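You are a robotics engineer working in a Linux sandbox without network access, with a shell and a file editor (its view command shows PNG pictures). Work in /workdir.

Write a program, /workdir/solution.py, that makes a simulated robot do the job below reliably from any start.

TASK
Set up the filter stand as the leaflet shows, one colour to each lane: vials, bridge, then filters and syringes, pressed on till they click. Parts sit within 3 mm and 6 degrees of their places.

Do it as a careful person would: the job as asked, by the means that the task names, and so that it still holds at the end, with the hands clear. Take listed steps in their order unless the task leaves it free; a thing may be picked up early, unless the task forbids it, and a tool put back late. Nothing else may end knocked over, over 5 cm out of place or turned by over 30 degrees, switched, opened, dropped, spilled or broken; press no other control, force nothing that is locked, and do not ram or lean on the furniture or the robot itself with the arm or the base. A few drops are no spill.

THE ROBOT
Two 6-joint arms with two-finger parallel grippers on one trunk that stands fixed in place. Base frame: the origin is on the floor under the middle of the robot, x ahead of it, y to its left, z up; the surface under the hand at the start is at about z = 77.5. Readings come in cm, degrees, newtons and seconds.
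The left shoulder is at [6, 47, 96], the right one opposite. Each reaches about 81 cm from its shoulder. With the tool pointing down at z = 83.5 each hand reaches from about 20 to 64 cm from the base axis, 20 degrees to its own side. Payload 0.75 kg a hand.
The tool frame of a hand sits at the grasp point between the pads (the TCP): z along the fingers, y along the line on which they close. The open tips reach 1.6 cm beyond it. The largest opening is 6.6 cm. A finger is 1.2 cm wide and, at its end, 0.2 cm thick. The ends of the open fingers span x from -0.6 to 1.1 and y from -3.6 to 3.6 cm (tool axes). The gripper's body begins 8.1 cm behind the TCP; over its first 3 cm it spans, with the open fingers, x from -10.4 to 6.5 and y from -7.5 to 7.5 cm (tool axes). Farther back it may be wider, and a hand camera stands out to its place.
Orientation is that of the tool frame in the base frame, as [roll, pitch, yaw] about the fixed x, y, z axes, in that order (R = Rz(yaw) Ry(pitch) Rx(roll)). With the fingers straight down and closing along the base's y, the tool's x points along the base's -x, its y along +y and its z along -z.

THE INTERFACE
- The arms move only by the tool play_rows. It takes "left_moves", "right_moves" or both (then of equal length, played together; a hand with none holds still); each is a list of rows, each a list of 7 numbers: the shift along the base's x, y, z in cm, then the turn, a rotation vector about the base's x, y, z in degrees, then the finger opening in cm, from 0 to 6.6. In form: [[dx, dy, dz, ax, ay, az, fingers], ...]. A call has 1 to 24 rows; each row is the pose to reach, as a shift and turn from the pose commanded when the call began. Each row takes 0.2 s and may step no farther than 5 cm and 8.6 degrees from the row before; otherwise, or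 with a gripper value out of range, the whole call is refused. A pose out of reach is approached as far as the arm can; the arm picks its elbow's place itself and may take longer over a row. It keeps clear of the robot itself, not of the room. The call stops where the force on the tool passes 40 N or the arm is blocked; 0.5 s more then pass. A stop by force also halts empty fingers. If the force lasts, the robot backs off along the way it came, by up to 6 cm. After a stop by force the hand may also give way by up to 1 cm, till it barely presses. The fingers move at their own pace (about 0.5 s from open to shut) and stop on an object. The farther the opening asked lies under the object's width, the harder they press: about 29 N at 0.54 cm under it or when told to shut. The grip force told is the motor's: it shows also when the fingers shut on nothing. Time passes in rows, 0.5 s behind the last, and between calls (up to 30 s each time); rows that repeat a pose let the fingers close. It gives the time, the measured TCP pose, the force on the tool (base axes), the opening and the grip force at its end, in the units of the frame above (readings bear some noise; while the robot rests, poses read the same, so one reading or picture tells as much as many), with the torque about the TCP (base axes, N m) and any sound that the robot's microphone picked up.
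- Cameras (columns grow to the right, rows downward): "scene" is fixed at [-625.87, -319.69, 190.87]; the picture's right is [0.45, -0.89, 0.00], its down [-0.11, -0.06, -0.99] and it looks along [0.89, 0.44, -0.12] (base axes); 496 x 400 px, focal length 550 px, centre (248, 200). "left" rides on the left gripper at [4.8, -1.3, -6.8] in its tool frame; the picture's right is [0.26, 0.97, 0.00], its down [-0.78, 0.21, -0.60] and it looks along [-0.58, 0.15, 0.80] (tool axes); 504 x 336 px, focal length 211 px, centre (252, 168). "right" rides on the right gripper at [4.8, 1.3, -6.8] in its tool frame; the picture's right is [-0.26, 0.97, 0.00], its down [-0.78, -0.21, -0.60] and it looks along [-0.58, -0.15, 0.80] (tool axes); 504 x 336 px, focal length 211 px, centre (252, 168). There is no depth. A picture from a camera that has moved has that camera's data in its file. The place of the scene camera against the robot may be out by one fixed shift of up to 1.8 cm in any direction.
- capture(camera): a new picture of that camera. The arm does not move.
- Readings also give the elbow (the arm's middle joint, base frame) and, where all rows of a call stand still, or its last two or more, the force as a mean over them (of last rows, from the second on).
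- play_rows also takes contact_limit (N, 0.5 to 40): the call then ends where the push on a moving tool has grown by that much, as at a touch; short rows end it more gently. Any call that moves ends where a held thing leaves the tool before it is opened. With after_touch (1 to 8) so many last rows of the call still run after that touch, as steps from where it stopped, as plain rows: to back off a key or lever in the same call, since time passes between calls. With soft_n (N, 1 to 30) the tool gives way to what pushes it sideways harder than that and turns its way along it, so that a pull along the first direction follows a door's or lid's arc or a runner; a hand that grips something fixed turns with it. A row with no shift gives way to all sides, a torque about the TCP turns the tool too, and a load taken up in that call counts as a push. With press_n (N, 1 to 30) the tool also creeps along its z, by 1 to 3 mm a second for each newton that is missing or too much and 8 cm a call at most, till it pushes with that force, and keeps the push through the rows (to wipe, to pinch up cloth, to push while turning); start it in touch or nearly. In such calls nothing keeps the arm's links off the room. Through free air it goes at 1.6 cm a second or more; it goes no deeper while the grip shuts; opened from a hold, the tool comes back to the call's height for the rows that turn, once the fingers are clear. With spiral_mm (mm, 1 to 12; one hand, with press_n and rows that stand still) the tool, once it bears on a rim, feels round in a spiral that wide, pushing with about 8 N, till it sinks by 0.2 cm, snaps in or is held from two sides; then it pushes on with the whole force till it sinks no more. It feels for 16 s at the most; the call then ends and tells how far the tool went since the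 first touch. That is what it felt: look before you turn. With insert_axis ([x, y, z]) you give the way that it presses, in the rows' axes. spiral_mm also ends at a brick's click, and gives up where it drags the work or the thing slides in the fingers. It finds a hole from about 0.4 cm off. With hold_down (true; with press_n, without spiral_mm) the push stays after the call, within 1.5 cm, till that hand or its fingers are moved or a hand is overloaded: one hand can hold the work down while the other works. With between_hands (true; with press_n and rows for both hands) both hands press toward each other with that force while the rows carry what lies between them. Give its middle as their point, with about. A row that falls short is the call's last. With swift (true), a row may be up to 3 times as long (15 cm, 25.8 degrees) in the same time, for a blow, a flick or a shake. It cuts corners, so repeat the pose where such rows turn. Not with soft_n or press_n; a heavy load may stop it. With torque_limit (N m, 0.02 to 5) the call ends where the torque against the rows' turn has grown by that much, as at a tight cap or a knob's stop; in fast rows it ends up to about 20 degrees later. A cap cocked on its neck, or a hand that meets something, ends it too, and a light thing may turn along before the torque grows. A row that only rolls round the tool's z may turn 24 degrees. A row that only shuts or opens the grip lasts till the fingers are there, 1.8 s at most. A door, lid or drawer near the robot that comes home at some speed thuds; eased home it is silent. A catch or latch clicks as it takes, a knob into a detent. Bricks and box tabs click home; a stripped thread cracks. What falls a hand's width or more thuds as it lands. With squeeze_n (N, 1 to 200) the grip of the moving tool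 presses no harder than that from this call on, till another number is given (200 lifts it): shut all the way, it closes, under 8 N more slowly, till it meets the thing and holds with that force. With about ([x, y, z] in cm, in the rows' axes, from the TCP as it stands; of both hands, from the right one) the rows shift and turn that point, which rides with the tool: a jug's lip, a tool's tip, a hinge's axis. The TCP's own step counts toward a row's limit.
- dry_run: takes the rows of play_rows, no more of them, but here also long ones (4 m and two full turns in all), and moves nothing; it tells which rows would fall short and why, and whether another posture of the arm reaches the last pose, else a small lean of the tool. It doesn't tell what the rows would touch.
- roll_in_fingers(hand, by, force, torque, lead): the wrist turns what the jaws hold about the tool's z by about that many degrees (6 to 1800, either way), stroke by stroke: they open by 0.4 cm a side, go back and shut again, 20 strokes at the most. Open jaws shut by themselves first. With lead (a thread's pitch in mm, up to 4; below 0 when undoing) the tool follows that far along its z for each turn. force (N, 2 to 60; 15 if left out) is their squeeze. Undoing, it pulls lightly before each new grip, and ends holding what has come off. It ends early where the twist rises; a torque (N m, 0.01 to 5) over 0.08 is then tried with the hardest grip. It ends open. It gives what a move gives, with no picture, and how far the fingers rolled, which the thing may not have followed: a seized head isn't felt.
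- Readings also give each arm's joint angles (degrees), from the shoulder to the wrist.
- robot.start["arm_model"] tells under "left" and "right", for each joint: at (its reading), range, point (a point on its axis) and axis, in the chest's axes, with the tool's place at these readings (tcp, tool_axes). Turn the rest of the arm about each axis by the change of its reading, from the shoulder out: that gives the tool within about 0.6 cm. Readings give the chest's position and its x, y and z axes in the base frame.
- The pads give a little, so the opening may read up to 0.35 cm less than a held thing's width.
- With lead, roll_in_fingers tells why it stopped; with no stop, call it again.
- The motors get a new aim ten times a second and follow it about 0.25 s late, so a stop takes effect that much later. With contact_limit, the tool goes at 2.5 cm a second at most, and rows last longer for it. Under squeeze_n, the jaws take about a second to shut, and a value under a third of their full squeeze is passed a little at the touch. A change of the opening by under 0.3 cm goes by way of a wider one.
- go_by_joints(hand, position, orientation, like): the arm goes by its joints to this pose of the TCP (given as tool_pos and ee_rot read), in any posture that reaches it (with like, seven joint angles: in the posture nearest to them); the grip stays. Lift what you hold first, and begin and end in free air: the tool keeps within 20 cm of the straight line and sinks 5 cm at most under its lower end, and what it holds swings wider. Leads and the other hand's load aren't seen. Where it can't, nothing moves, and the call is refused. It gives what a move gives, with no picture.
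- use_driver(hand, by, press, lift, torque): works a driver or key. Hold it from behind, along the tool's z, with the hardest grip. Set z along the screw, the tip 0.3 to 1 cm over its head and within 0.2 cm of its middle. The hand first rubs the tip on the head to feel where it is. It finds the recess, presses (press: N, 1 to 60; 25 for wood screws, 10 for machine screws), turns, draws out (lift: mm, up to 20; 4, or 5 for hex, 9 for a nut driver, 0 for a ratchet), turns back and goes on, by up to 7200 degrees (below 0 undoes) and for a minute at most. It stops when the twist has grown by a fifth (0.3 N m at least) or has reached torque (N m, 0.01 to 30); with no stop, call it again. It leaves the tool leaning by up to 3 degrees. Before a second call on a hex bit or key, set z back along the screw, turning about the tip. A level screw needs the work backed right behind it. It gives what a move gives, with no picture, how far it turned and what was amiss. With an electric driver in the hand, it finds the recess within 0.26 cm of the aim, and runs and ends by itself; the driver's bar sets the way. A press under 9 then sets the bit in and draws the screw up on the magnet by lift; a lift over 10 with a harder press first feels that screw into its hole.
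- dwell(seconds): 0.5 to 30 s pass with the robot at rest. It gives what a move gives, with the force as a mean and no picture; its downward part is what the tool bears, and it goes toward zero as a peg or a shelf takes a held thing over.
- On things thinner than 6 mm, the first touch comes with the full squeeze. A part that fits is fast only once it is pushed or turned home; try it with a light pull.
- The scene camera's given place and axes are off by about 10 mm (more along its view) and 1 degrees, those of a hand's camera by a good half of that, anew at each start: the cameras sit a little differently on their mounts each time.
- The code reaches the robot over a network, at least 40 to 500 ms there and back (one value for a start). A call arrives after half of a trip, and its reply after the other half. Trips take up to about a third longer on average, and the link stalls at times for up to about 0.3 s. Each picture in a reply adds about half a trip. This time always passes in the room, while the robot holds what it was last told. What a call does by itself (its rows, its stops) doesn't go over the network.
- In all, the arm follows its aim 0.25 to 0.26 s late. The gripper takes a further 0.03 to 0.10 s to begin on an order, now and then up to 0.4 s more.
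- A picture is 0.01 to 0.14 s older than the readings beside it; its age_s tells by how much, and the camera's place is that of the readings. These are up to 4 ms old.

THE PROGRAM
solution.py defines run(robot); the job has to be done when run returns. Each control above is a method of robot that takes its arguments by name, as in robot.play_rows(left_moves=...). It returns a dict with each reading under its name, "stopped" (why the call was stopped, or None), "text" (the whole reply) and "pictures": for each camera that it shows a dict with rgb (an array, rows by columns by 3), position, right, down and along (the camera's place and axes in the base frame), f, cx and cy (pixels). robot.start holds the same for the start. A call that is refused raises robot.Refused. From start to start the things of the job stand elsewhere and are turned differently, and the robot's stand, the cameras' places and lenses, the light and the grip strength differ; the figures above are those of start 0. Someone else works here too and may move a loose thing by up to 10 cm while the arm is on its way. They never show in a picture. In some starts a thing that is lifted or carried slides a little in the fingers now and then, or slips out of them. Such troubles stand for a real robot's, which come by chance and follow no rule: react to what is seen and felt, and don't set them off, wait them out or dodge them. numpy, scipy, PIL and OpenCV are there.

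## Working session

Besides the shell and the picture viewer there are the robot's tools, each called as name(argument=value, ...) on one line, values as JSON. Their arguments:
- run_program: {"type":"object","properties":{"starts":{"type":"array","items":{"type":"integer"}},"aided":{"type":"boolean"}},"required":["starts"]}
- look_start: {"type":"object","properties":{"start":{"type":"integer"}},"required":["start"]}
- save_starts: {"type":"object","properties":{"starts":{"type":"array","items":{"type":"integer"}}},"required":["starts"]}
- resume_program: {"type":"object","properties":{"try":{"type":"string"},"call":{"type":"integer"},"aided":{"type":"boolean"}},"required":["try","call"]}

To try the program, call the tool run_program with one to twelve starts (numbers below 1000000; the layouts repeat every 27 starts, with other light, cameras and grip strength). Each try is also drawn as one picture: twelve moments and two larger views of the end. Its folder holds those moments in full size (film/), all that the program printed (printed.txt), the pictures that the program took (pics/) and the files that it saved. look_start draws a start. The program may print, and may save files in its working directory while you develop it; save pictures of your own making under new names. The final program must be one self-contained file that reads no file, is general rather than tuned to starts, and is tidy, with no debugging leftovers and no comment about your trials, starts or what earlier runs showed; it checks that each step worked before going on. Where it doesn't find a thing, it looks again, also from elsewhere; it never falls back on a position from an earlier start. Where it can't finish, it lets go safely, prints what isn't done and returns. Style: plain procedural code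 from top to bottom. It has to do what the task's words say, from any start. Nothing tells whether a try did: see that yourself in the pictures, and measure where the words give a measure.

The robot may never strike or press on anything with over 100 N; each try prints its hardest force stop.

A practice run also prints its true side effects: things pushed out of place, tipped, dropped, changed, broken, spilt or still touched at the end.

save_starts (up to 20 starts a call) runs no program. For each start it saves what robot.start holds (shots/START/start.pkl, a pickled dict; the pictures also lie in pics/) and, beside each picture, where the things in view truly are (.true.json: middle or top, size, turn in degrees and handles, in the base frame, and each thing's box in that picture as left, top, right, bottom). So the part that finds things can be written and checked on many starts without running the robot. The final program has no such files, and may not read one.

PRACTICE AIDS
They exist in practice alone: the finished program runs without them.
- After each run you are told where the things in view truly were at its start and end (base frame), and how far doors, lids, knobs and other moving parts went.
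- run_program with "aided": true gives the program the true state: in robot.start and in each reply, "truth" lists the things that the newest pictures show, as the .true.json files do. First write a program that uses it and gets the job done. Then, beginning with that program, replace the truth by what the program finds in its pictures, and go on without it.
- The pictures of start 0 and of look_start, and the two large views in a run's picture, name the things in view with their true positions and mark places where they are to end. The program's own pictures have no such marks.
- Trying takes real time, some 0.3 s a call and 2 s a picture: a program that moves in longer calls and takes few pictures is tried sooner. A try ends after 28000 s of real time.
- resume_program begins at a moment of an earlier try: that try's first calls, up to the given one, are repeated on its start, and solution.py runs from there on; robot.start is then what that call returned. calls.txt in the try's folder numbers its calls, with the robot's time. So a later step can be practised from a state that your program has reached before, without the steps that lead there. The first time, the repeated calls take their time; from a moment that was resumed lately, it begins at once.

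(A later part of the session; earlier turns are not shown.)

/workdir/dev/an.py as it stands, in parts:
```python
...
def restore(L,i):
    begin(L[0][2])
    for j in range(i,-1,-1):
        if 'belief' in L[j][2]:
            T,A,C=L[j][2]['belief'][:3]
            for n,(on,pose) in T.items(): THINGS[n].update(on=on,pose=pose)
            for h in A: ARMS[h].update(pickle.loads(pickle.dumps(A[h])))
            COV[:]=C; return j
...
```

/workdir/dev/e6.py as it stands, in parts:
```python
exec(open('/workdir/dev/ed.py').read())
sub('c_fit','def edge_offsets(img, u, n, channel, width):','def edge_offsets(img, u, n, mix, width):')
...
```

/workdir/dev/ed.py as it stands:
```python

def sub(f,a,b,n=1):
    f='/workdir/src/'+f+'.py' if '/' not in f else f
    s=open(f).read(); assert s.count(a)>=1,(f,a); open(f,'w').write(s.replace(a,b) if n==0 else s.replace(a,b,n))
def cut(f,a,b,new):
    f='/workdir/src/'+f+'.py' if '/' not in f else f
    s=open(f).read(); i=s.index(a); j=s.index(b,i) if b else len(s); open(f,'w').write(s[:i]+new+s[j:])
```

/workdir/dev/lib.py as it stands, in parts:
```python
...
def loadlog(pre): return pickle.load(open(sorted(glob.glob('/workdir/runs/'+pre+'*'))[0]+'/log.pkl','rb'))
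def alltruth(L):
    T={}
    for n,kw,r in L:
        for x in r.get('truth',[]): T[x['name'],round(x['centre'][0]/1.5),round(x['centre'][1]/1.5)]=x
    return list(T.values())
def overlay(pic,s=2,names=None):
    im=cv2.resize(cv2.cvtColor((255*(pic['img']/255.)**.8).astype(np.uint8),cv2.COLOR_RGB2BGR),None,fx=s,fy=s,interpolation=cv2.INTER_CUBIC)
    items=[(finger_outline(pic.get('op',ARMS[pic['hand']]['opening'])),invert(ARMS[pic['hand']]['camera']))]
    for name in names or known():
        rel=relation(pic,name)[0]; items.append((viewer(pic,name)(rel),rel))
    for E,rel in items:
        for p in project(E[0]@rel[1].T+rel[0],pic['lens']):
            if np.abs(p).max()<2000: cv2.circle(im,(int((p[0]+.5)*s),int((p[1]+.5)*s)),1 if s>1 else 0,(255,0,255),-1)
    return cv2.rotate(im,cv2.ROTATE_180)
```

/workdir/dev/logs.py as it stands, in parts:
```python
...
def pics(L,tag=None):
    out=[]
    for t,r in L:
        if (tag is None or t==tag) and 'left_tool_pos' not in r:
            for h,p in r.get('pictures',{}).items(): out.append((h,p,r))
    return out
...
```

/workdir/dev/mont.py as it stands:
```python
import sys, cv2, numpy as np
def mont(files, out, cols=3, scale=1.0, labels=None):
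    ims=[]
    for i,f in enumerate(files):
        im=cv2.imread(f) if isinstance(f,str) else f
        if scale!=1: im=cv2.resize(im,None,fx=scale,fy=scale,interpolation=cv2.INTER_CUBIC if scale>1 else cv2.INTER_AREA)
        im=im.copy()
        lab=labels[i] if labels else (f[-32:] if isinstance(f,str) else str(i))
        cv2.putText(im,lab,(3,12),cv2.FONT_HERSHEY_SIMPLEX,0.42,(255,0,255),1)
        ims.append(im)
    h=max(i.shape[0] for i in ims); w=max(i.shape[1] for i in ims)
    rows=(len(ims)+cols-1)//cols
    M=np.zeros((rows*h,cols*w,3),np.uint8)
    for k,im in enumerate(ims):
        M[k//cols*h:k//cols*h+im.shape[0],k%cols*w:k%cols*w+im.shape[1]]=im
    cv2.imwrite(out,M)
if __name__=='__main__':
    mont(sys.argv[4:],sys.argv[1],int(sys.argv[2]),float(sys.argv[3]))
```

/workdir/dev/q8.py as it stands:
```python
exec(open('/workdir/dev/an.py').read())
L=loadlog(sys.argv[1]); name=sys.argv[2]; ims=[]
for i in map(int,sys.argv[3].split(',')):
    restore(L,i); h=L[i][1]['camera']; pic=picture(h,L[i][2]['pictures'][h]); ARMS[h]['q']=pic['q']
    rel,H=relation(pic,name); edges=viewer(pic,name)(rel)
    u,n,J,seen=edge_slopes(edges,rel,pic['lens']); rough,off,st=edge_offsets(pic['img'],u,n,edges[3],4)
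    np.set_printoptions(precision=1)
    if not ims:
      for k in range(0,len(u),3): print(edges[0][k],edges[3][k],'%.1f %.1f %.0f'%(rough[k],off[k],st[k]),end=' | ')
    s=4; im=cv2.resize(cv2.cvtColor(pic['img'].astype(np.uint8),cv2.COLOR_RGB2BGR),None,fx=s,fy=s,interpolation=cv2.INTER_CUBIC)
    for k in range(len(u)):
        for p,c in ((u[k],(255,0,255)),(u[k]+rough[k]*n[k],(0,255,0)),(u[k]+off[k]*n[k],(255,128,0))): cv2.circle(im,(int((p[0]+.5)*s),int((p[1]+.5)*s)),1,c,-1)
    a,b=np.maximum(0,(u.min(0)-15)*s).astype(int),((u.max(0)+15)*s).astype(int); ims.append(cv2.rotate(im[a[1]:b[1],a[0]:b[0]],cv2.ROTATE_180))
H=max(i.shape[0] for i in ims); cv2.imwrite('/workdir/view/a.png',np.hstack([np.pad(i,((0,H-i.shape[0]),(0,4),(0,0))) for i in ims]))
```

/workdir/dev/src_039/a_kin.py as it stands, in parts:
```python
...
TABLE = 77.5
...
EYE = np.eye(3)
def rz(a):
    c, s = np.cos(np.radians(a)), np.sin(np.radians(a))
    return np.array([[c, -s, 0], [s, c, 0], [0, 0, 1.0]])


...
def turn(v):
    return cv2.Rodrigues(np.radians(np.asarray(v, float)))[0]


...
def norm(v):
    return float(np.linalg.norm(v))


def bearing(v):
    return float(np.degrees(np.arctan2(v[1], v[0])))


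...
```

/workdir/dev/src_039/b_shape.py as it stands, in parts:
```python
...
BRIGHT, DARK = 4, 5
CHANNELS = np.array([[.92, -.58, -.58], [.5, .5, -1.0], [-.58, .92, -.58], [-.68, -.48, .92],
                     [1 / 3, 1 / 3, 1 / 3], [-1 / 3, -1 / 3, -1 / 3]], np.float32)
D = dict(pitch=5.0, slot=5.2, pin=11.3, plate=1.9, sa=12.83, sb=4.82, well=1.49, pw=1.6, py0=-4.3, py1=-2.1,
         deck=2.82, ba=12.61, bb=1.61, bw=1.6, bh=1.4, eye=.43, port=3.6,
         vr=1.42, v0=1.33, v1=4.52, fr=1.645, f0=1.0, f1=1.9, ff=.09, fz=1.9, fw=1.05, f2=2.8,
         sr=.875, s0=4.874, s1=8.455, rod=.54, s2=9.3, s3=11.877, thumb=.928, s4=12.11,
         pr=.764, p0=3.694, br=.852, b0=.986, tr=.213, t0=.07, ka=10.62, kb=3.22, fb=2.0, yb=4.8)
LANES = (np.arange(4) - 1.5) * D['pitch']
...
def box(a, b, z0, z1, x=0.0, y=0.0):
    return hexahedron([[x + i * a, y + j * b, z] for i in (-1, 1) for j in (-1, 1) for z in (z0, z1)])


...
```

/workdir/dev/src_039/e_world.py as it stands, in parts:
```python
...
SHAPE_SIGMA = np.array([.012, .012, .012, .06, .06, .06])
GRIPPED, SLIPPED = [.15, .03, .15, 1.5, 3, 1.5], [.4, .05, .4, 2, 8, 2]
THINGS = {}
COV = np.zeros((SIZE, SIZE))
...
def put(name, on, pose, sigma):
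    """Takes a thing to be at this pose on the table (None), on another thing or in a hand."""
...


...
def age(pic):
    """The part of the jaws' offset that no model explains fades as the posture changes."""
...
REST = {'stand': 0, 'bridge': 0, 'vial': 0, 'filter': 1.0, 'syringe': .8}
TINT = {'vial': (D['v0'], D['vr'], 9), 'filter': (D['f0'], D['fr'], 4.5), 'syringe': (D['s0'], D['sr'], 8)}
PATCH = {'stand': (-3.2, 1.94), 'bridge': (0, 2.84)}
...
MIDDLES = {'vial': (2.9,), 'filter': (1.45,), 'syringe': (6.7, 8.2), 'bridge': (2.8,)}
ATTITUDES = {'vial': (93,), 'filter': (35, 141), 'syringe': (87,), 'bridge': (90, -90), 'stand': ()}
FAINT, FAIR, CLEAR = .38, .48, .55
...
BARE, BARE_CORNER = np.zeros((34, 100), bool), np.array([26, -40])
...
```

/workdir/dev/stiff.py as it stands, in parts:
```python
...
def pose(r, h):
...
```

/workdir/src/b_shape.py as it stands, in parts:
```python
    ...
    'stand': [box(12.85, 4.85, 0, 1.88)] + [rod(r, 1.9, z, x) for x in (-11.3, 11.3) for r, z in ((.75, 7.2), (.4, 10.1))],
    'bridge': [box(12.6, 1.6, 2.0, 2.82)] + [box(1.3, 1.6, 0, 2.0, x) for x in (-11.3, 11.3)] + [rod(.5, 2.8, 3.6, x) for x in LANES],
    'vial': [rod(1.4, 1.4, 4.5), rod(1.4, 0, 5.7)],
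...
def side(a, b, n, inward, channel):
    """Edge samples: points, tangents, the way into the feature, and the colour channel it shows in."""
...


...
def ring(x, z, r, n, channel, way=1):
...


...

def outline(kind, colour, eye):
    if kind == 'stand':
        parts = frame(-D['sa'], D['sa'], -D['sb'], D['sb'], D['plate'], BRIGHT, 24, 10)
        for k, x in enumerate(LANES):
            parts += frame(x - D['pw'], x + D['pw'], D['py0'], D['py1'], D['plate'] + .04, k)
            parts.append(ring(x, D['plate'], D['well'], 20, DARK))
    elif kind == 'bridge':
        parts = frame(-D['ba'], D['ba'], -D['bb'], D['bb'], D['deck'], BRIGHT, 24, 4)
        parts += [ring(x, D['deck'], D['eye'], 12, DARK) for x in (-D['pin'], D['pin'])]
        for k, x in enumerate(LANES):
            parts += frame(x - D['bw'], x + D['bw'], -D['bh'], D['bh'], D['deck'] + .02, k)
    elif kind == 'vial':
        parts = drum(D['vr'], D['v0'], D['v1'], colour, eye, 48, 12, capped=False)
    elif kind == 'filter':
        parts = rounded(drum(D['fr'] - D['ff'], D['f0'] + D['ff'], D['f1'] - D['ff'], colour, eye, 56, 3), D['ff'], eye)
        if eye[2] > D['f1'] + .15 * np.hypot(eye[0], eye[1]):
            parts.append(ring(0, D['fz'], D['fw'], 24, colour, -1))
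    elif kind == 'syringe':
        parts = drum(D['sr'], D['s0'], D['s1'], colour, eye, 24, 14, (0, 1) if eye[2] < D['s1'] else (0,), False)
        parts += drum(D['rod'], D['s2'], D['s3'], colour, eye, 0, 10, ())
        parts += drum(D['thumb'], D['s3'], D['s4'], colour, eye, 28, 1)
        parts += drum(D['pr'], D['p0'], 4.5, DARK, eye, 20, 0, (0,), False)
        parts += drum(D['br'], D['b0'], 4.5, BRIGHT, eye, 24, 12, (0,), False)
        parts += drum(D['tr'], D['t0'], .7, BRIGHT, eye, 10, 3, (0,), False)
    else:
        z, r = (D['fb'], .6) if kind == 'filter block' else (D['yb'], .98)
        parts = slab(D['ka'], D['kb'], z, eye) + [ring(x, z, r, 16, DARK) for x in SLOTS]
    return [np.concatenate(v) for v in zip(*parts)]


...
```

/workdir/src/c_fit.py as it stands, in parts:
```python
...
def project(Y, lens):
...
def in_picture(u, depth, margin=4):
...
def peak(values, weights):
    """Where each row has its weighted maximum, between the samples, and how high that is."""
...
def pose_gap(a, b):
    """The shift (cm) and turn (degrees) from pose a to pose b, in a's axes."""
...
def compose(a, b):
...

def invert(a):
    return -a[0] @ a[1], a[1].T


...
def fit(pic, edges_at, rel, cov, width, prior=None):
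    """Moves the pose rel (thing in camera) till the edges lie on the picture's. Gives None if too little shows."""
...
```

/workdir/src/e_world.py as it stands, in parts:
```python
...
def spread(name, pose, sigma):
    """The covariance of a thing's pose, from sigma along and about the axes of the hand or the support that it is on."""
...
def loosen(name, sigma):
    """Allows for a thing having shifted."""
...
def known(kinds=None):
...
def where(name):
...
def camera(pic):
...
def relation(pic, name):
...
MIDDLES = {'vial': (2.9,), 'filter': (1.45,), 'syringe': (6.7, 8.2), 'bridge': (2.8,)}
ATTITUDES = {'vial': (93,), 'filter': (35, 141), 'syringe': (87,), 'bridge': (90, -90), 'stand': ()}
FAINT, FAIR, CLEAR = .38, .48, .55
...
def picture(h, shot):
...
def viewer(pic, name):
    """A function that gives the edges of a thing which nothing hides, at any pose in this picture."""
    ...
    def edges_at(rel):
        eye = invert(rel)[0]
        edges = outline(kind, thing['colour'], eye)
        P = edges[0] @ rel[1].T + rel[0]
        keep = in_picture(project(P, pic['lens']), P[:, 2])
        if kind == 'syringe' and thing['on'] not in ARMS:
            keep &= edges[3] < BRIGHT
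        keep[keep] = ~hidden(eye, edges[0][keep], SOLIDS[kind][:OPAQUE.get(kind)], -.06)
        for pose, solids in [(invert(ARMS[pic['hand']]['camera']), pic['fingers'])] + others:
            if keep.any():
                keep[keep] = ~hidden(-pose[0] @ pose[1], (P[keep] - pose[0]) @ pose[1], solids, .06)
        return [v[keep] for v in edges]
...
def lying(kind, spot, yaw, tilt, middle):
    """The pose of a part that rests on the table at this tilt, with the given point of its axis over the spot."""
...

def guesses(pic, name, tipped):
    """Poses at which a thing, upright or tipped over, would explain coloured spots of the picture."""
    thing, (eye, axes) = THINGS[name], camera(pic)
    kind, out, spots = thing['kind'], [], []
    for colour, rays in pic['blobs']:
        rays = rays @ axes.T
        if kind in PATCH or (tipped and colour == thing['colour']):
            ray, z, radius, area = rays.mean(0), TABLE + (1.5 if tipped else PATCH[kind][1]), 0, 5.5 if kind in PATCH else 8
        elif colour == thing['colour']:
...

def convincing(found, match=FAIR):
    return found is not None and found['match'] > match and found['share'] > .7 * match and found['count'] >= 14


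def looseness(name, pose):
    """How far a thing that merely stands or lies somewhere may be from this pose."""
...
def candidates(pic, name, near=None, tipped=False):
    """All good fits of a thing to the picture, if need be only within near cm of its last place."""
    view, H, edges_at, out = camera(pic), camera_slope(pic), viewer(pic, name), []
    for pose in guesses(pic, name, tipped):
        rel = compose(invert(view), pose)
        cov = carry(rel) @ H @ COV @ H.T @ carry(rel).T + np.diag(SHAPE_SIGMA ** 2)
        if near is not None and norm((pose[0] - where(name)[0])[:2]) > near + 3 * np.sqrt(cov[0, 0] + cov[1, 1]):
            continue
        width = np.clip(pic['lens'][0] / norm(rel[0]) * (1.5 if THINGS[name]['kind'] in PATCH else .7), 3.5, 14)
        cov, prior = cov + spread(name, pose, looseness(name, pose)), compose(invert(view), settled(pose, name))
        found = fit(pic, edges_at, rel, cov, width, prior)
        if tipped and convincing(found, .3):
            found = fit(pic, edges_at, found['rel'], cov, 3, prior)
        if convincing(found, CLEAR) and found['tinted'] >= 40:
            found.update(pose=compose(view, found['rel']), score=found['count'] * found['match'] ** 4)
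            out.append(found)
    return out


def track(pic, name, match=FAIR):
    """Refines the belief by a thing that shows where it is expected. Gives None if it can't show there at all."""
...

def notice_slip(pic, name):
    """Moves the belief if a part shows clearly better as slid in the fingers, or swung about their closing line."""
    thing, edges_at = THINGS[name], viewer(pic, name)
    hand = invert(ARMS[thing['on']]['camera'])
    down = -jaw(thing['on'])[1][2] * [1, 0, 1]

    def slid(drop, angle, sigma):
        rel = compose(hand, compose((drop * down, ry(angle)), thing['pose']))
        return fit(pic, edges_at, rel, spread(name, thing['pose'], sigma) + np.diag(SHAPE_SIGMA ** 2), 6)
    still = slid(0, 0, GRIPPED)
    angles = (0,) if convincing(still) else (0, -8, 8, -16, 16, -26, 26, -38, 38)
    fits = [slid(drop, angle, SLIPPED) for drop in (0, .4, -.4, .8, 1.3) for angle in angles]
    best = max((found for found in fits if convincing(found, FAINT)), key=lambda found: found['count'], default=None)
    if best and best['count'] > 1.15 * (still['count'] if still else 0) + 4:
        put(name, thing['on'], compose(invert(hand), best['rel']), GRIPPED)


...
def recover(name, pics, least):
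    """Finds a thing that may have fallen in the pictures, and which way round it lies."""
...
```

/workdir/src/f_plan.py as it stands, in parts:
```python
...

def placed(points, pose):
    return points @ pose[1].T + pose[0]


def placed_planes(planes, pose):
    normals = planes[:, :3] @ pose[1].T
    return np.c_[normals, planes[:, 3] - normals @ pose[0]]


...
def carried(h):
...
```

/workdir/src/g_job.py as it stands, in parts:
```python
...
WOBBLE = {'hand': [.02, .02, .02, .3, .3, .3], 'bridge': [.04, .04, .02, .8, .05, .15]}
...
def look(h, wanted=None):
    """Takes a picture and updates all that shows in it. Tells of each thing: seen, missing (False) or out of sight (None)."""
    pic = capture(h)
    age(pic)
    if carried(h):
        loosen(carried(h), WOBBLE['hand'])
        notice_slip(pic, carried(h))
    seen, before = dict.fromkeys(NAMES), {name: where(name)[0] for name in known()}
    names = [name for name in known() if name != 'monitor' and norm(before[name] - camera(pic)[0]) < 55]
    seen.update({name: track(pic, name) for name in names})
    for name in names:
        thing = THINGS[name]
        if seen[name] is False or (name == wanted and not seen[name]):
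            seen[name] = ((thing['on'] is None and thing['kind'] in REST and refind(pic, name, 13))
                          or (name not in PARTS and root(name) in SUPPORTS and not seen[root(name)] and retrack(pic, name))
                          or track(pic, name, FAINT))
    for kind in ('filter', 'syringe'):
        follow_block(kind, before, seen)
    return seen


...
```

View /workdir/view/a.png

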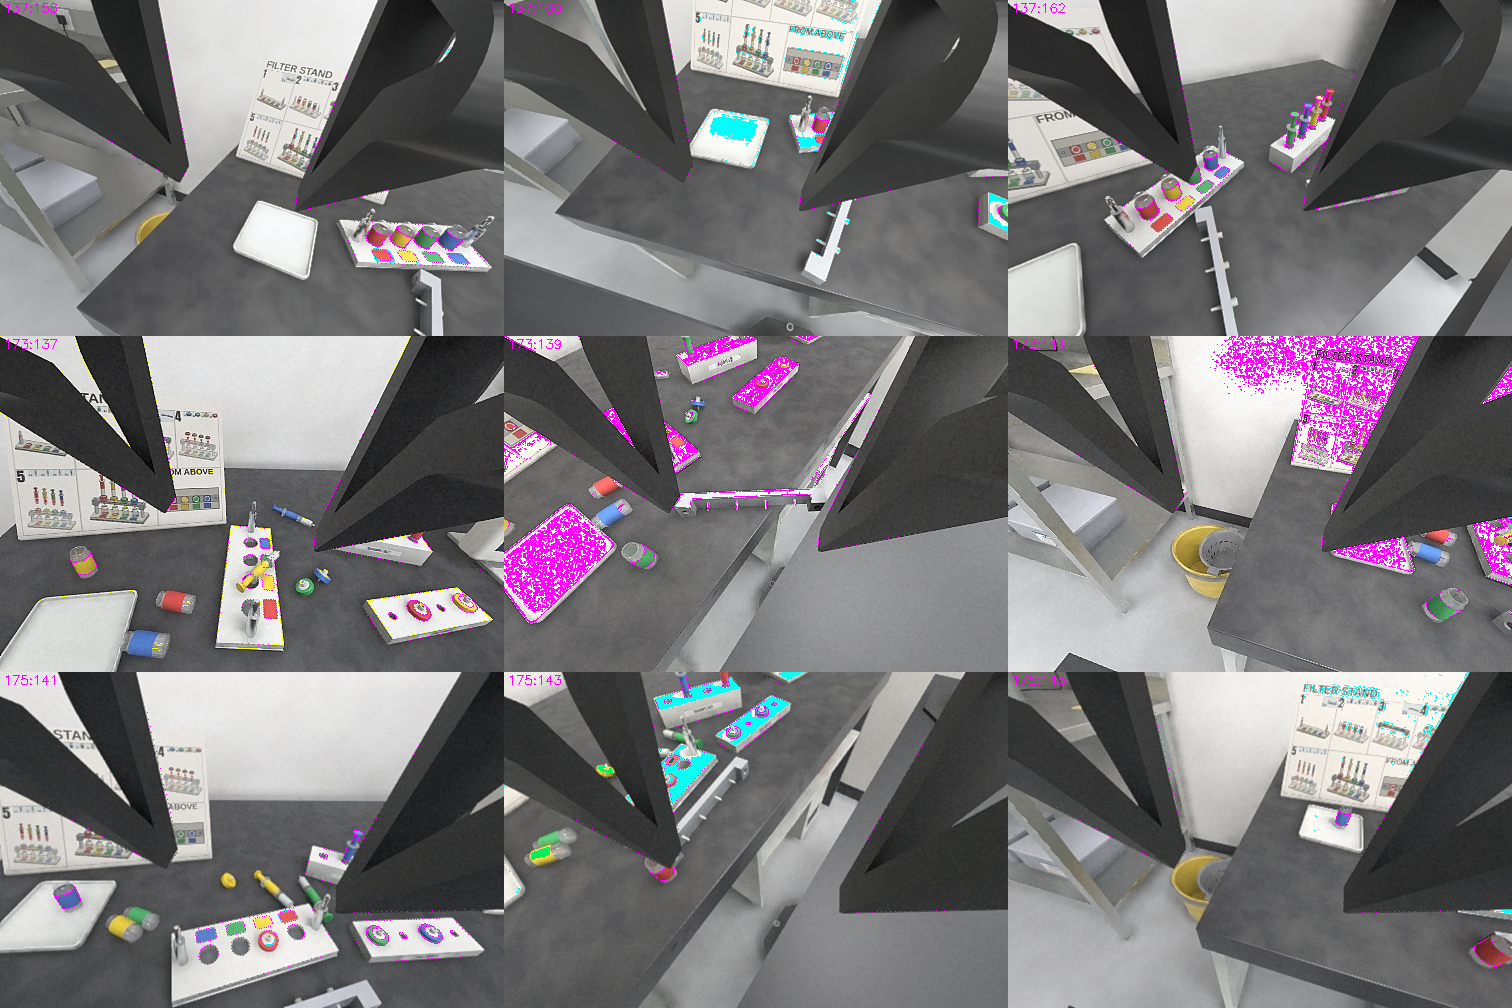

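```bash
cd /workdir && sed -i "s#(255\*(pic\['img'\]/255.)\*\*.8)#(255*(pic['img'].clip(0,255)/255.)**.8)#" dev/lib.py && sed -i "s#pic\['img'\].astype(np.uint8)#pic['img'].clip(0,255).astype(np.uint8)#" dev/q8.py && cat > /tmp/e.py <<'E'
exec(open('/workdir/dev/ed.py').read())
sub('b_shape','''def outline(kind, colour, eye):''','''def flank(eye):
    """The outline of one side of the bridge, which shows white when it has fallen on the other."""
    half = [(D['ba'], D['deck']), (D['ba'], 0), (10, 0), (10, 2)]
    corners = np.array([[x, np.sign(eye[1]) * D['bb'], z] for x, z in half + [(-x, z) for x, z in half[::-1]]])
    parts = [side(a, b, 4 + int(norm(b - a)), np.cross([0, 1, 0], b - a) / norm(b - a), BRIGHT)
             for a, b in zip(corners, np.roll(corners, -1, 0))]
    return [np.concatenate(v) for v in zip(*parts)]


def outline(kind, colour, eye):''')
sub('e_world',"""        edges = outline(kind, thing['colour'], eye)
""","""        edges = flank(eye) if kind == 'bridge' and abs(back[1][:, 2] @ rel[1][:, 1]) > .7 else outline(kind, thing['colour'], eye)
""")
cut('e_world','def guesses','def convincing','''def white_bars(pic):
    """Poses at which the bridge, lying on its side, would explain narrow white bars in the picture."""
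    eye, axes = camera(pic)
    cells = np.moveaxis(np.mgrid[15:80:.4, -70:70:.4, TABLE + 2 * D['bb']:TABLE + 4], 0, -1)[:, :, 0]
    u = project((cells.reshape(-1, 3) - eye) @ axes, pic['lens']).reshape(*cells.shape[:2], 2)
    plan = cv2.remap(pic['img'].min(2), u.astype(np.float32), None, cv2.INTER_LINEAR)
    P, _, inward, _ = flank([0, 1, 0])
    peaks = []
    for yaw in range(0, 360, 3):
        R, kernels = rz(yaw) @ turn([90, 0, 0]), np.zeros((2, 71, 71), np.float32)
        for sign in (-1, 1):
            i, j = (((P + .45 * sign * inward) @ R[:2].T / .4).round().astype(int) + 35).T
            np.add.at(kernels, ((P[:, 2] > 2.7) * 1, i, j), sign)
        score = np.minimum(*[cv2.filter2D(plan, -1, kernel / abs(kernel).sum()) for kernel in kernels])
        peaks.append((score.max(), lying('bridge', cells.reshape(-1, 3)[score.argmax()], yaw, 90, 0)))
    peaks = [peak for k, peak in enumerate(peaks) if peak[0] > max(peaks[k - 1][0], peaks[(k + 1) % len(peaks)][0])]
    return [pose for _, pose in sorted(peaks, key=lambda peak: -peak[0])[:4]]


def guesses(pic, name, tipped):
    """Poses at which a thing, upright or tipped over, would explain coloured spots of the picture."""
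    thing, (eye, axes) = THINGS[name], camera(pic)
    kind, out, spots = thing['kind'], [], []
    if kind in PATCH and tipped:
        return white_bars(pic) if kind == 'bridge' else []
    for colour, rays in pic['blobs']:
        rays = rays @ axes.T
        if kind in PATCH or (tipped and colour == thing['colour']):
            ray, z, radius, area = rays.mean(0), TABLE + (1.5 if tipped else PATCH[kind][1]), 0, 8 if tipped else 5.5
        elif colour == thing['colour']:
            ray = rays[np.argmin(rays[:, 2] / np.linalg.norm(rays, axis=1))]
            z, radius, area = TABLE + REST[kind] + TINT[kind][0], *TINT[kind][1:]
        else:
            continue
        depth = (z - eye[2]) / min(ray[2], -1e-3)
        spot = eye + depth * ray + radius * np.r_[ray[:2], 0] / norm(ray[:2])
        if 15 < spot[0] < 85 and abs(spot[1]) < 85 and .15 < len(rays) * (depth / pic['lens'][0]) ** 2 / norm(ray) / area < 2.5:
            spots.append((colour, spot))
    if tipped:
        return [lying(kind, spot, *way) for _, spot in spots if spot[0] < 70
                for way in itertools.product(range(0, 360, 20), ATTITUDES[kind], MIDDLES[kind])]
    if kind not in PATCH:
        return [(np.r_[spot[:2], TABLE + REST[kind]], EYE) for _, spot in spots]
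    for (i, a), (j, b) in sorted(((a, b) for a in spots for b in spots if a[0] < b[0]), key=lambda v: v[0][0] - v[1][0]):
        scale, R = (LANES[j] - LANES[i]) / max(norm(b - a), .1), rz(bearing(b - a))
        p = eye + ((a + b) / 2 - eye) * (scale if j - i > 1 else 1) - R @ [(LANES[i] + LANES[j]) / 2, *PATCH[kind]]
        if .75 < scale < 1.3 and all(norm(p - other[0]) > 4 or norm(R - other[1]) > .3 for other in out):
            out.append((p, R))
    return out


''')
sub('e_world',", 'bridge': (90, -90), 'stand': ()}","}")
sub('e_world',"if convincing(found, CLEAR) and found['tinted'] >= 40:","if convincing(found, CLEAR) and (found['count'] >= 60 if tipped and name == 'bridge' else found['tinted'] >= 40):")
sub('e_world','''def notice_slip(''','''def tell_lanes(pic):
    """Which end of a fallen bridge is which shows only in its colours. Turns the belief round if they say so."""
    rel, evidence = relation(pic, 'bridge')[0], 0
    eye = invert(rel)[0]
    for k, x in enumerate(LANES):
        P = placed(ring(x, D['deck'], 1.1, 12, k)[0], rel)
        u = project(P, pic['lens'])
        colours = pic['img'][tuple(u[in_picture(u, P[:, 2])].astype(int).T[::-1])] + 10
        evidence += (colours @ (CHANNELS[k] - CHANNELS[3 - k]) / colours.max(1)).sum() / 12
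    if evidence < -.6 and eye[2] - D['deck'] > .2 * norm(eye):
        thing = THINGS['bridge']
        put('bridge', thing['on'], compose(thing['pose'], (np.zeros(3), rz(180))), GRIPPED if thing['on'] else [.3, .3, .2, 2, 2, 2])


def notice_slip(''')
cut('f_plan','def placed(points','def placed_planes','')
sub('c_fit','def invert(a):','''def placed(points, pose):
    return points @ pose[1].T + pose[0]


def invert(a):''')
sub('g_job',"""    if carried(h):
        loosen(carried(h), WOBBLE['hand'])""","""    if 'bridge' in known() and THINGS['bridge']['ends'] < np.inf and THINGS['bridge']['on'] != 'stand':
        tell_lanes(pic)
    if carried(h):
        loosen(carried(h), WOBBLE['hand'])""")
E
python3 /tmp/e.py; cat > dev/q10.py <<'E'
exec(open('/workdir/dev/an.py').read())
ims=[];lab=[]
for tag in sys.argv[1:]:
    L=loadlog(tag); i0=len(L)-48 if '038' in tag else 153; T=alltruth(L[i0:]); j=restore(L,len(L)-1); BARE[:]=L[j][2]['belief'][3]; pics=[]
    THINGS['bridge'].update(on=None,pose=None)
    for i in range(i0,len(L)):
        if L[i][0]=='capture':
            h=L[i][1]['camera']; pic=picture(h,L[i][2]['pictures'][h]); pics.append(pic)
            for n in known():
                if n!='monitor' and norm(where(n)[0]-camera(pic)[0])<55: age(pic); track(pic,n)
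    t=time.time(); print(tag,[(x['centre'],x['yaw'],x['tilt']) for x in T if x['name']=='port bridge'][-1:])
    for k,pic in enumerate(pics):
        for f in candidates(pic,'bridge',None,True): print('  ',k,(f['pose'][0]+1.8*f['pose'][1][:,2]).round(1),'yaw %.0f m %.2f n %d score %.0f'%(bearing(f['pose'][1][:,0]),f['match'],f['count'],f['score']))
    print(' t %.0f'%(time.time()-t))
    if recover('bridge',pics,45):
        p,R=where('bridge'); print(' ->',p+1.8*R[:,2],bearing(R[:,0]),R[2],np.sqrt(np.diag(COV)[THINGS['bridge']['states']]))
        for pic in sorted(pics,key=lambda p:-len(viewer(p,'bridge')(relation(p,'bridge')[0])[0])/norm(relation(p,'bridge')[0][0]))[:2]:
            ims.append(overlay(pic,2,['bridge'])); lab.append(tag[-3:])
if ims: mont(ims,'/workdir/view/a.png',2,.75,lab)
E
python3 dev/q10.py 038_start166 038_start170 037_start137 038_start173 038_start175
```

```text
038_start166 [([37.1, 43.4, 1.7], -167.0, 144)]
 t 28
038_start170 [([55.2, -9.7, 80.8], -146.0, 169)]
 t 29
037_start137 [([38.0, 4.0, 79.1], 165.0, 90)]
   6 [52.8  1.8 78.8] yaw -68 m 0.69 n 61 score 13
 t 9
038_start173 [([28.7, 1.1, 79.1], 37.0, 90)]
 t 28
038_start175 [([40.9, -0.1, 79.1], 96.0, 90)]
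 t 28
```

```bash
cd /workdir && cat > dev/q11.py <<'E'
exec(open('/workdir/dev/an.py').read())
ims=[];lab=[]
for tag,idx in (('037_start137',(160,162)),('038_start173',(139,)),('038_start175',(143,))):
    L=loadlog(tag); j=restore(L,len(L)-1); THINGS['bridge'].update(on=None,pose=None)
    for i in idx:
        h=L[i][1]['camera']; pic=picture(h,L[i][2]['pictures'][h]); G=white_bars(pic); view=camera(pic); ea=viewer(pic,'bridge')
        print(tag,i)
        for pose in G:
            rel=compose(invert(view),pose); cov=np.diag(SHAPE_SIGMA**2)+spread('bridge',pose,looseness('bridge',pose))
            f=fit(pic,ea,rel,cov,np.clip(211/norm(rel[0])*1.5,3.5,14),rel)
            print('  ',(pose[0]+1.8*pose[1][:,2]).round(1),'%.0f'%bearing(pose[1][:,0]),len(ea(rel)[0]),f and (f['match'],f['count'],pose_gap(rel,f['rel'])))
        THINGS['bridge']['pose']=G[0]; ims.append(overlay(pic,2,['bridge'])); lab.append(tag[-3:]); THINGS['bridge']['pose']=None
mont(ims,'/workdir/view/a.png',2,.75,lab)
E
python3 dev/q11.py
```

```text
037_start137 160
   [38.1  4.3 79.1] -15 42 (np.float64(0.6046511627906976), 26, array([-0.26,  0.08,  0.09, -0.06,  0.41,  0.3 ]))
   [32.2  4.6 79.1] 168 52 (np.float64(0.2692307692307692), 14, array([ 0.03,  0.47,  0.2 ,  0.48, -0.27,  0.47]))
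   [44.6 10.  79.1] -153 60 (np.float64(0.3508771929824561), 20, array([ 0.21,  0.56,  0.18,  0.83, -2.66,  2.12]))
   [60.5 58.4 79.1] -132 0 None
037_start137 162
   [41.3  3.5 79.1] -15 71 (np.float64(0.4647887323943662), 33, array([ 0.2 , -0.37,  0.21, -1.22,  0.23, -1.17]))
   [52.9  1.  79.1] -69 89 (np.float64(0.5393258426966292), 48, array([ 0.13, -0.65, -0.41,  0.3 ,  1.58,  0.22]))
   [54.3  1.8 79.1] 111 89 (np.float64(0.449438202247191), 40, array([-0.48, -0.37,  0.34,  1.44,  1.59,  0.8 ]))
   [43.9  3.  79.1] -9 80 (np.float64(0.31645569620253167), 25, array([-0.16,  0.31, -0.03, -0.82,  1.67, -1.03]))
038_start173 139
   [28.9  0.9 79.1] 36 83 (np.float64(0.5903614457831325), 49, array([ 0.04, -0.16,  0.18,  0.6 ,  0.72, -0.16]))
   [28.3 -0.9 79.1] -144 89 (np.float64(0.33707865168539325), 30, array([-0.06,  0.47,  0.38,  2.79,  0.96, -0.26]))
   [62.4  1.7 79.1] 162 0 None
   [64.2  3.  79.1] -12 0 None
038_start175 143
   [40.8 -0.2 79.1] 96 65 (np.float64(0.5692307692307692), 37, array([ 0.23,  0.29, -0.17, -2.22,  1.72,  0.57]))
   [42.8 -5.9 79.1] -81 79 (np.float64(0.2987012987012987), 23, array([-0.25,  0.35,  0.19,  2.93, -1.19, -0.73]))
   [76.7 19.8 79.1] 3 37 (np.float64(0.32142857142857145), 9, array([1.58, 0.03, 0.29, 1.61, 1.99, 0.34]))
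   [76.8 18.6 79.1] -174 15 (np.float64(0.30434782608695654), 7, array([ 0.  ,  0.02, -0.54, -0.12, -6.73,  0.22]))
```

View /workdir/view/a.png

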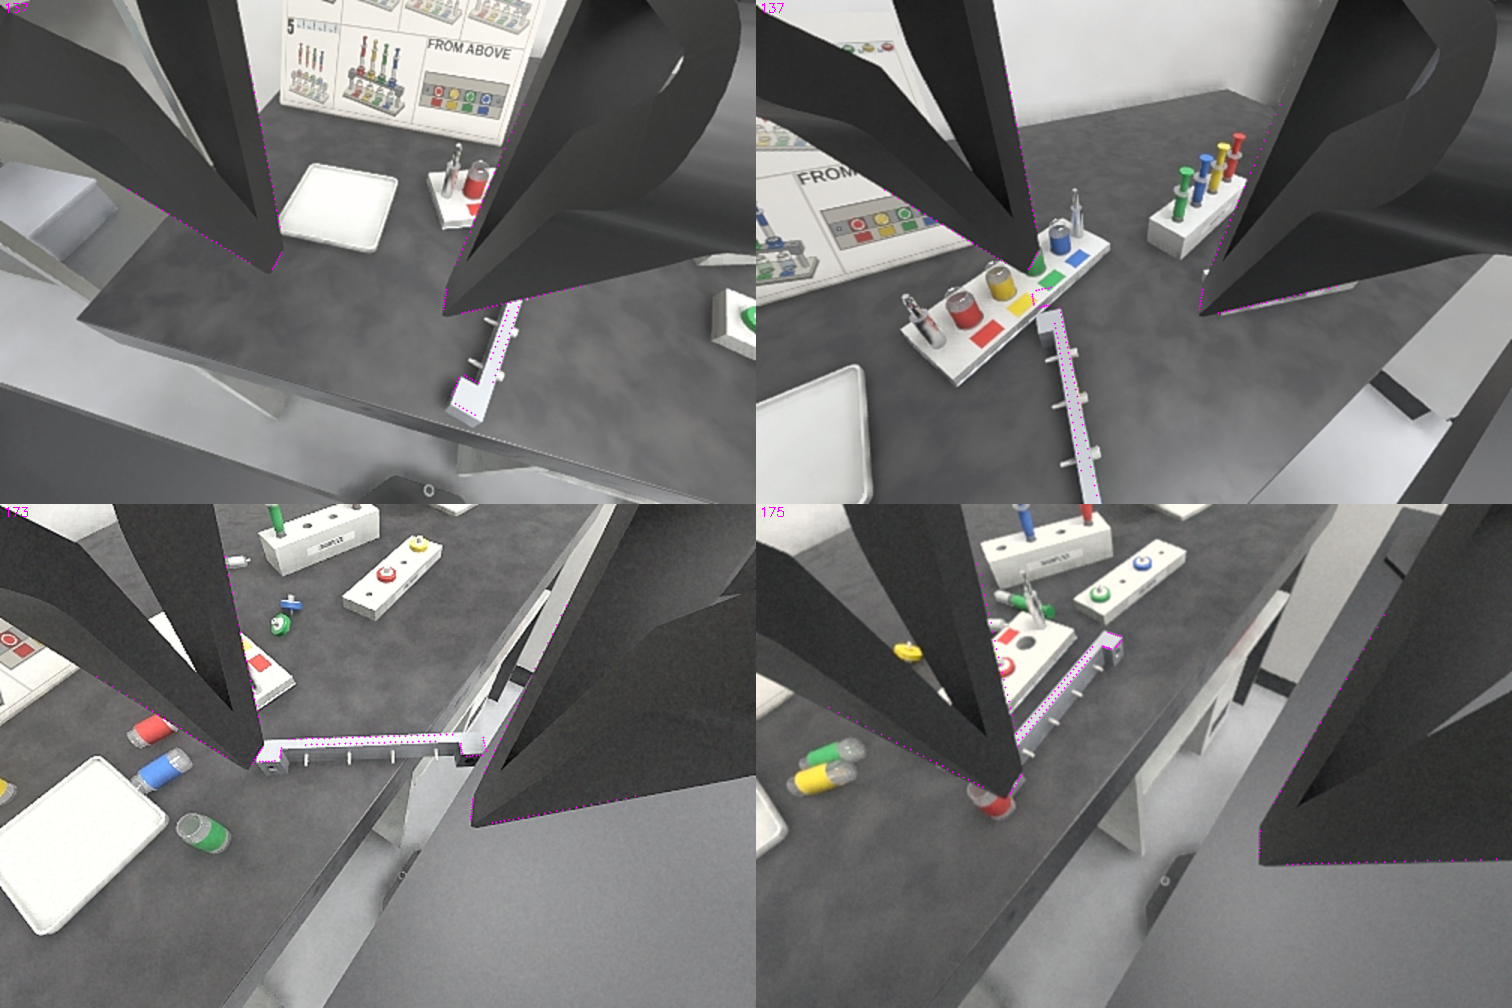

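```bash
cd /workdir && cat > dev/q12.py <<'E'
exec(open('/workdir/dev/an.py').read())
ims=[]
for tag,idx,c,yaw in (('037_start137',(160,162),(38.0,4.0),-15),('038_start173',(139,),(28.7,1.1),37),('038_start175',(143,),(40.9,-.1),96)):
    L=loadlog(tag); j=restore(L,len(L)-1); THINGS['bridge'].update(on=None,pose=None)
    for i in idx:
        h=L[i][1]['camera']; pic=picture(h,L[i][2]['pictures'][h])
        for n in known():
            if n!='monitor' and norm(where(n)[0]-camera(pic)[0])<55: age(pic); track(pic,n)
        pose=lying('bridge',np.array(c),yaw,90,1.8); rel=compose(invert(camera(pic)),pose)
        for yy in (1.6,0):
          X,Z=np.meshgrid(np.arange(-14,14,.02),np.arange(4.4,-.8,-.02)); P=np.c_[X.ravel(),np.full(X.size,yy),Z.ravel()]
          u=project(placed(P,rel),pic['lens']).reshape(*X.shape,2).astype(np.float32)
          im=cv2.cvtColor(cv2.remap(pic['img'],u,None,cv2.INTER_CUBIC).clip(0,255).astype(np.uint8),cv2.COLOR_RGB2BGR)
          for x in range(-13,14): im[::4,int((x+14)/.02)]=(0,0,255) if x%5==0 else (255,0,0)
          for z in range(0,5): im[int((4.4-z)/.02),::4]=(255,0,0)
          if yy or i==162: ims.append(im)
cv2.imwrite('/workdir/view/a.png',np.vstack(ims))
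E
python3 dev/q12.py
```

```text
(no output)
```

View /workdir/view/a.png

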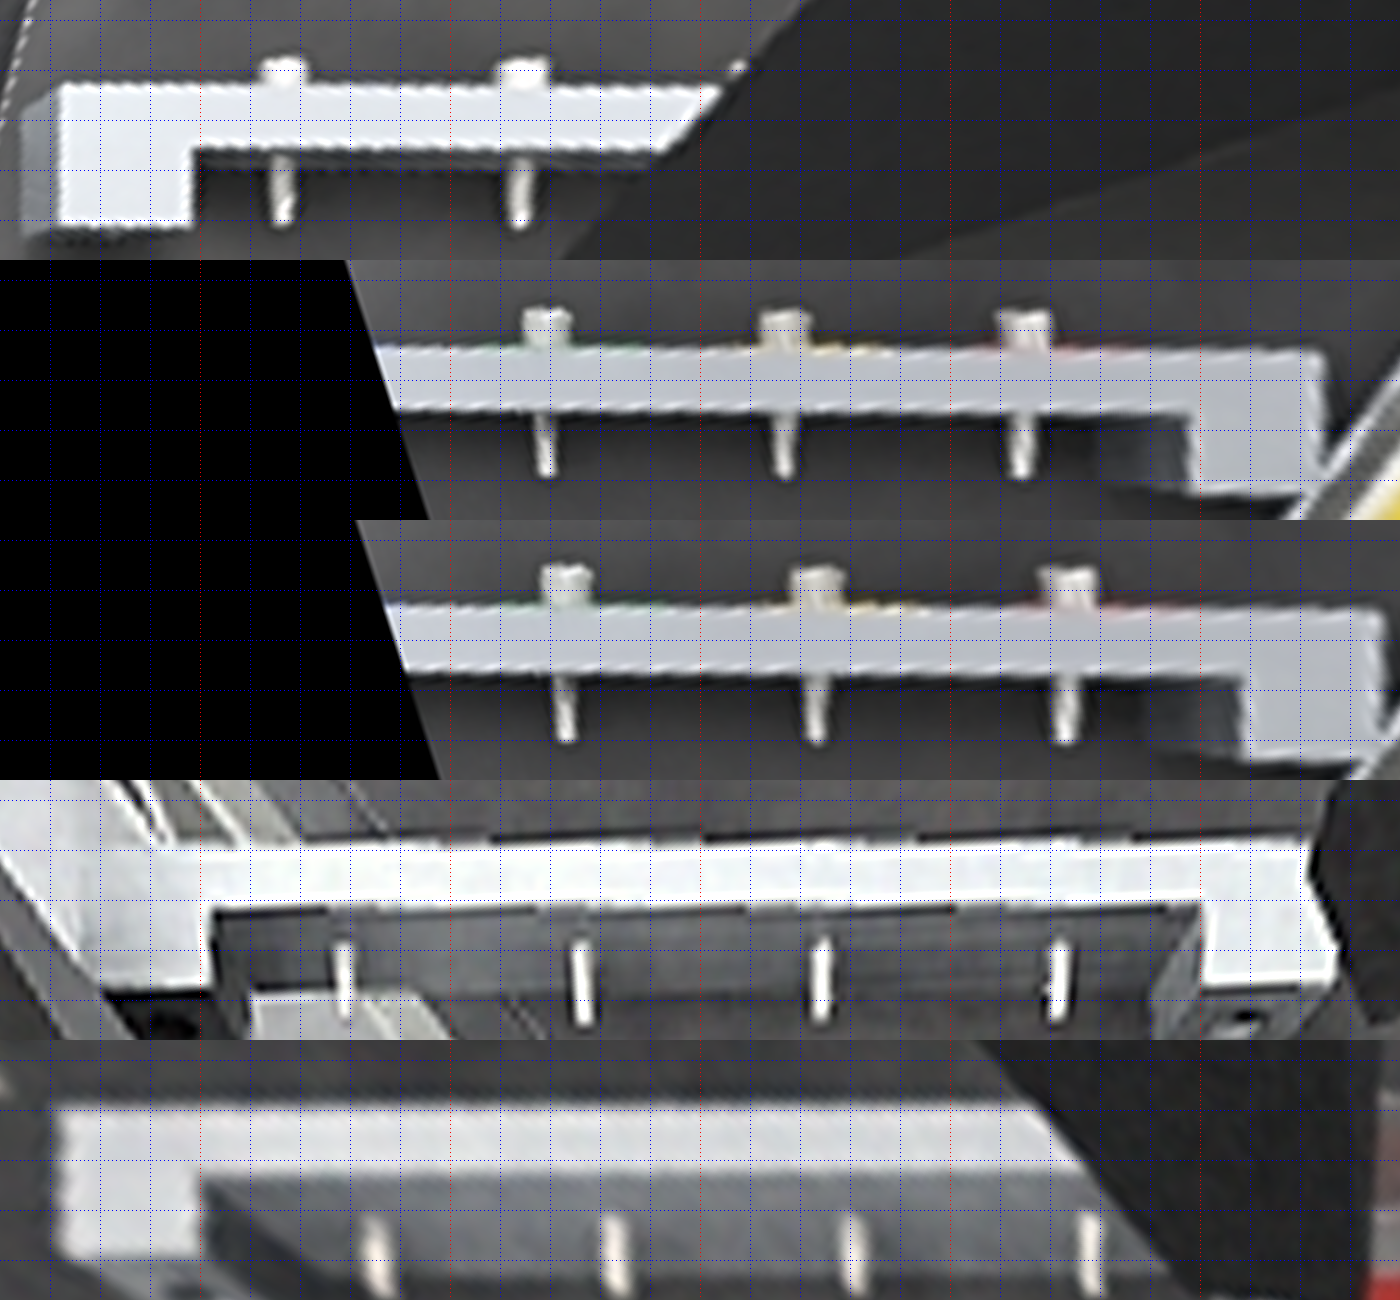

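```bash
cd /workdir && cat > /tmp/e.py <<'E'
exec(open('/workdir/dev/ed.py').read())
sub('b_shape',"(10, 0), (10, 2)]","(10, 0), (10, 1.6)]")
sub('b_shape',"'bridge': [box(12.6, 1.6, 2.0, 2.82)] + [box(1.3, 1.6, 0, 2.0, x)","'bridge': [box(12.6, 1.6, 1.6, 2.82)] + [box(1.3, 1.6, 0, 1.6, x)")
sub('e_world',"found['count'] >= 60 if tipped","found['count'] >= 35 and found['match'] > .7 if tipped")
E
python3 /tmp/e.py; python3 dev/q10.py 037_start137 038_start173 038_start175 & python3 dev/q10.py 038_start166 038_start170 > /tmp/o2; wait; cat /tmp/o2
```

```text
037_start137 [([38.0, 4.0, 79.1], 165.0, 90)]
   2 [37.9  4.2 79.2] yaw -15 m 0.86 n 36 score 19
   3 [37.8  4.2 79.3] yaw -15 m 0.89 n 54 score 33
   4 [52.5  1.  79.2] yaw -66 m 0.73 n 57 score 16
   4 [41.3  3.3 79.1] yaw -15 m 0.72 n 41 score 11
 t 10
 -> [37.84  4.22 79.14] -14.695414771905153 [0. 1. 0.] [0.27 0.17 0.21 1.25 0.35 0.32]
038_start173 [([28.7, 1.1, 79.1], 37.0, 90)]
   4 [29.   0.8 78.9] yaw 37 m 0.90 n 73 score 48
   6 [73.1 33.7 78.8] yaw 74 m 0.75 n 60 score 19
   7 [28.9  0.9 79.1] yaw 37 m 0.96 n 52 score 45
   8 [29.   0.9 78.9] yaw 37 m 0.97 n 38 score 34
   14 [56.3 -5.8 78.9] yaw 171 m 0.71 n 42 score 11
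   16 [29.   0.9 78.9] yaw 37 m 0.90 n 78 score 50
   19 [29.   0.9 79. ] yaw 37 m 0.86 n 61 score 33
   19 [29.6  0.3 79.2] yaw -143 m 0.72 n 55 score 15
   20 [29.   0.8 79. ] yaw 37 m 0.98 n 45 score 41
   23 [57.2  2.8 78.8] yaw 170 m 0.75 n 59 score 18
 t 33
 -> [28.99  0.87 78.93] 36.926793202157725 [0. 1. 0.] [0.26 0.07 0.19 0.88 0.33 0.16]
038_start175 [([40.9, -0.1, 79.1], 96.0, 90)]
   4 [40.9  0.  79.3] yaw 96 m 0.83 n 52 score 24
   7 [54.9  2.4 78.9] yaw -85 m 0.79 n 37 score 14
   7 [55.   3.5 78.3] yaw 95 m 0.73 n 43 score 12
   8 [41.1 -0.2 79.1] yaw 96 m 0.81 n 70 score 31
   9 [41.1 -0.2 79. ] yaw 96 m 0.87 n 68 score 39
   11 [41.1 -0.1 79.1] yaw 96 m 0.85 n 67 score 35
   16 [41.2 -0.3 79. ] yaw 96 m 0.92 n 54 score 38
   20 [41.2 -0.3 79. ] yaw 96 m 0.82 n 71 score 31
   21 [41.1 -0.3 79. ] yaw 96 m 0.78 n 62 score 24
   23 [40.9 -0.5 79.3] yaw 95 m 0.85 n 58 score 31
   23 [41.7 -0.4 79.2] yaw -85 m 0.74 n 54 score 16
 t 34
 -> [41.14 -0.24 79.02] 95.72074484158382 [-0.    1.    0.01] [0.19 0.04 0.22 0.59 0.33 0.14]
038_start166 [([37.1, 43.4, 1.7], -167.0, 144)]
   7 [54.   9.4 78.9] yaw -79 m 0.78 n 51 score 19
   20 [54.3 10.1 77.9] yaw 102 m 0.75 n 52 score 17
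 t 31
038_start170 [([55.2, -9.7, 80.8], -146.0, 169)]
   22 [ 38.1 -41.8  79.4] yaw -102 m 0.78 n 35 score 13
 t 32
```

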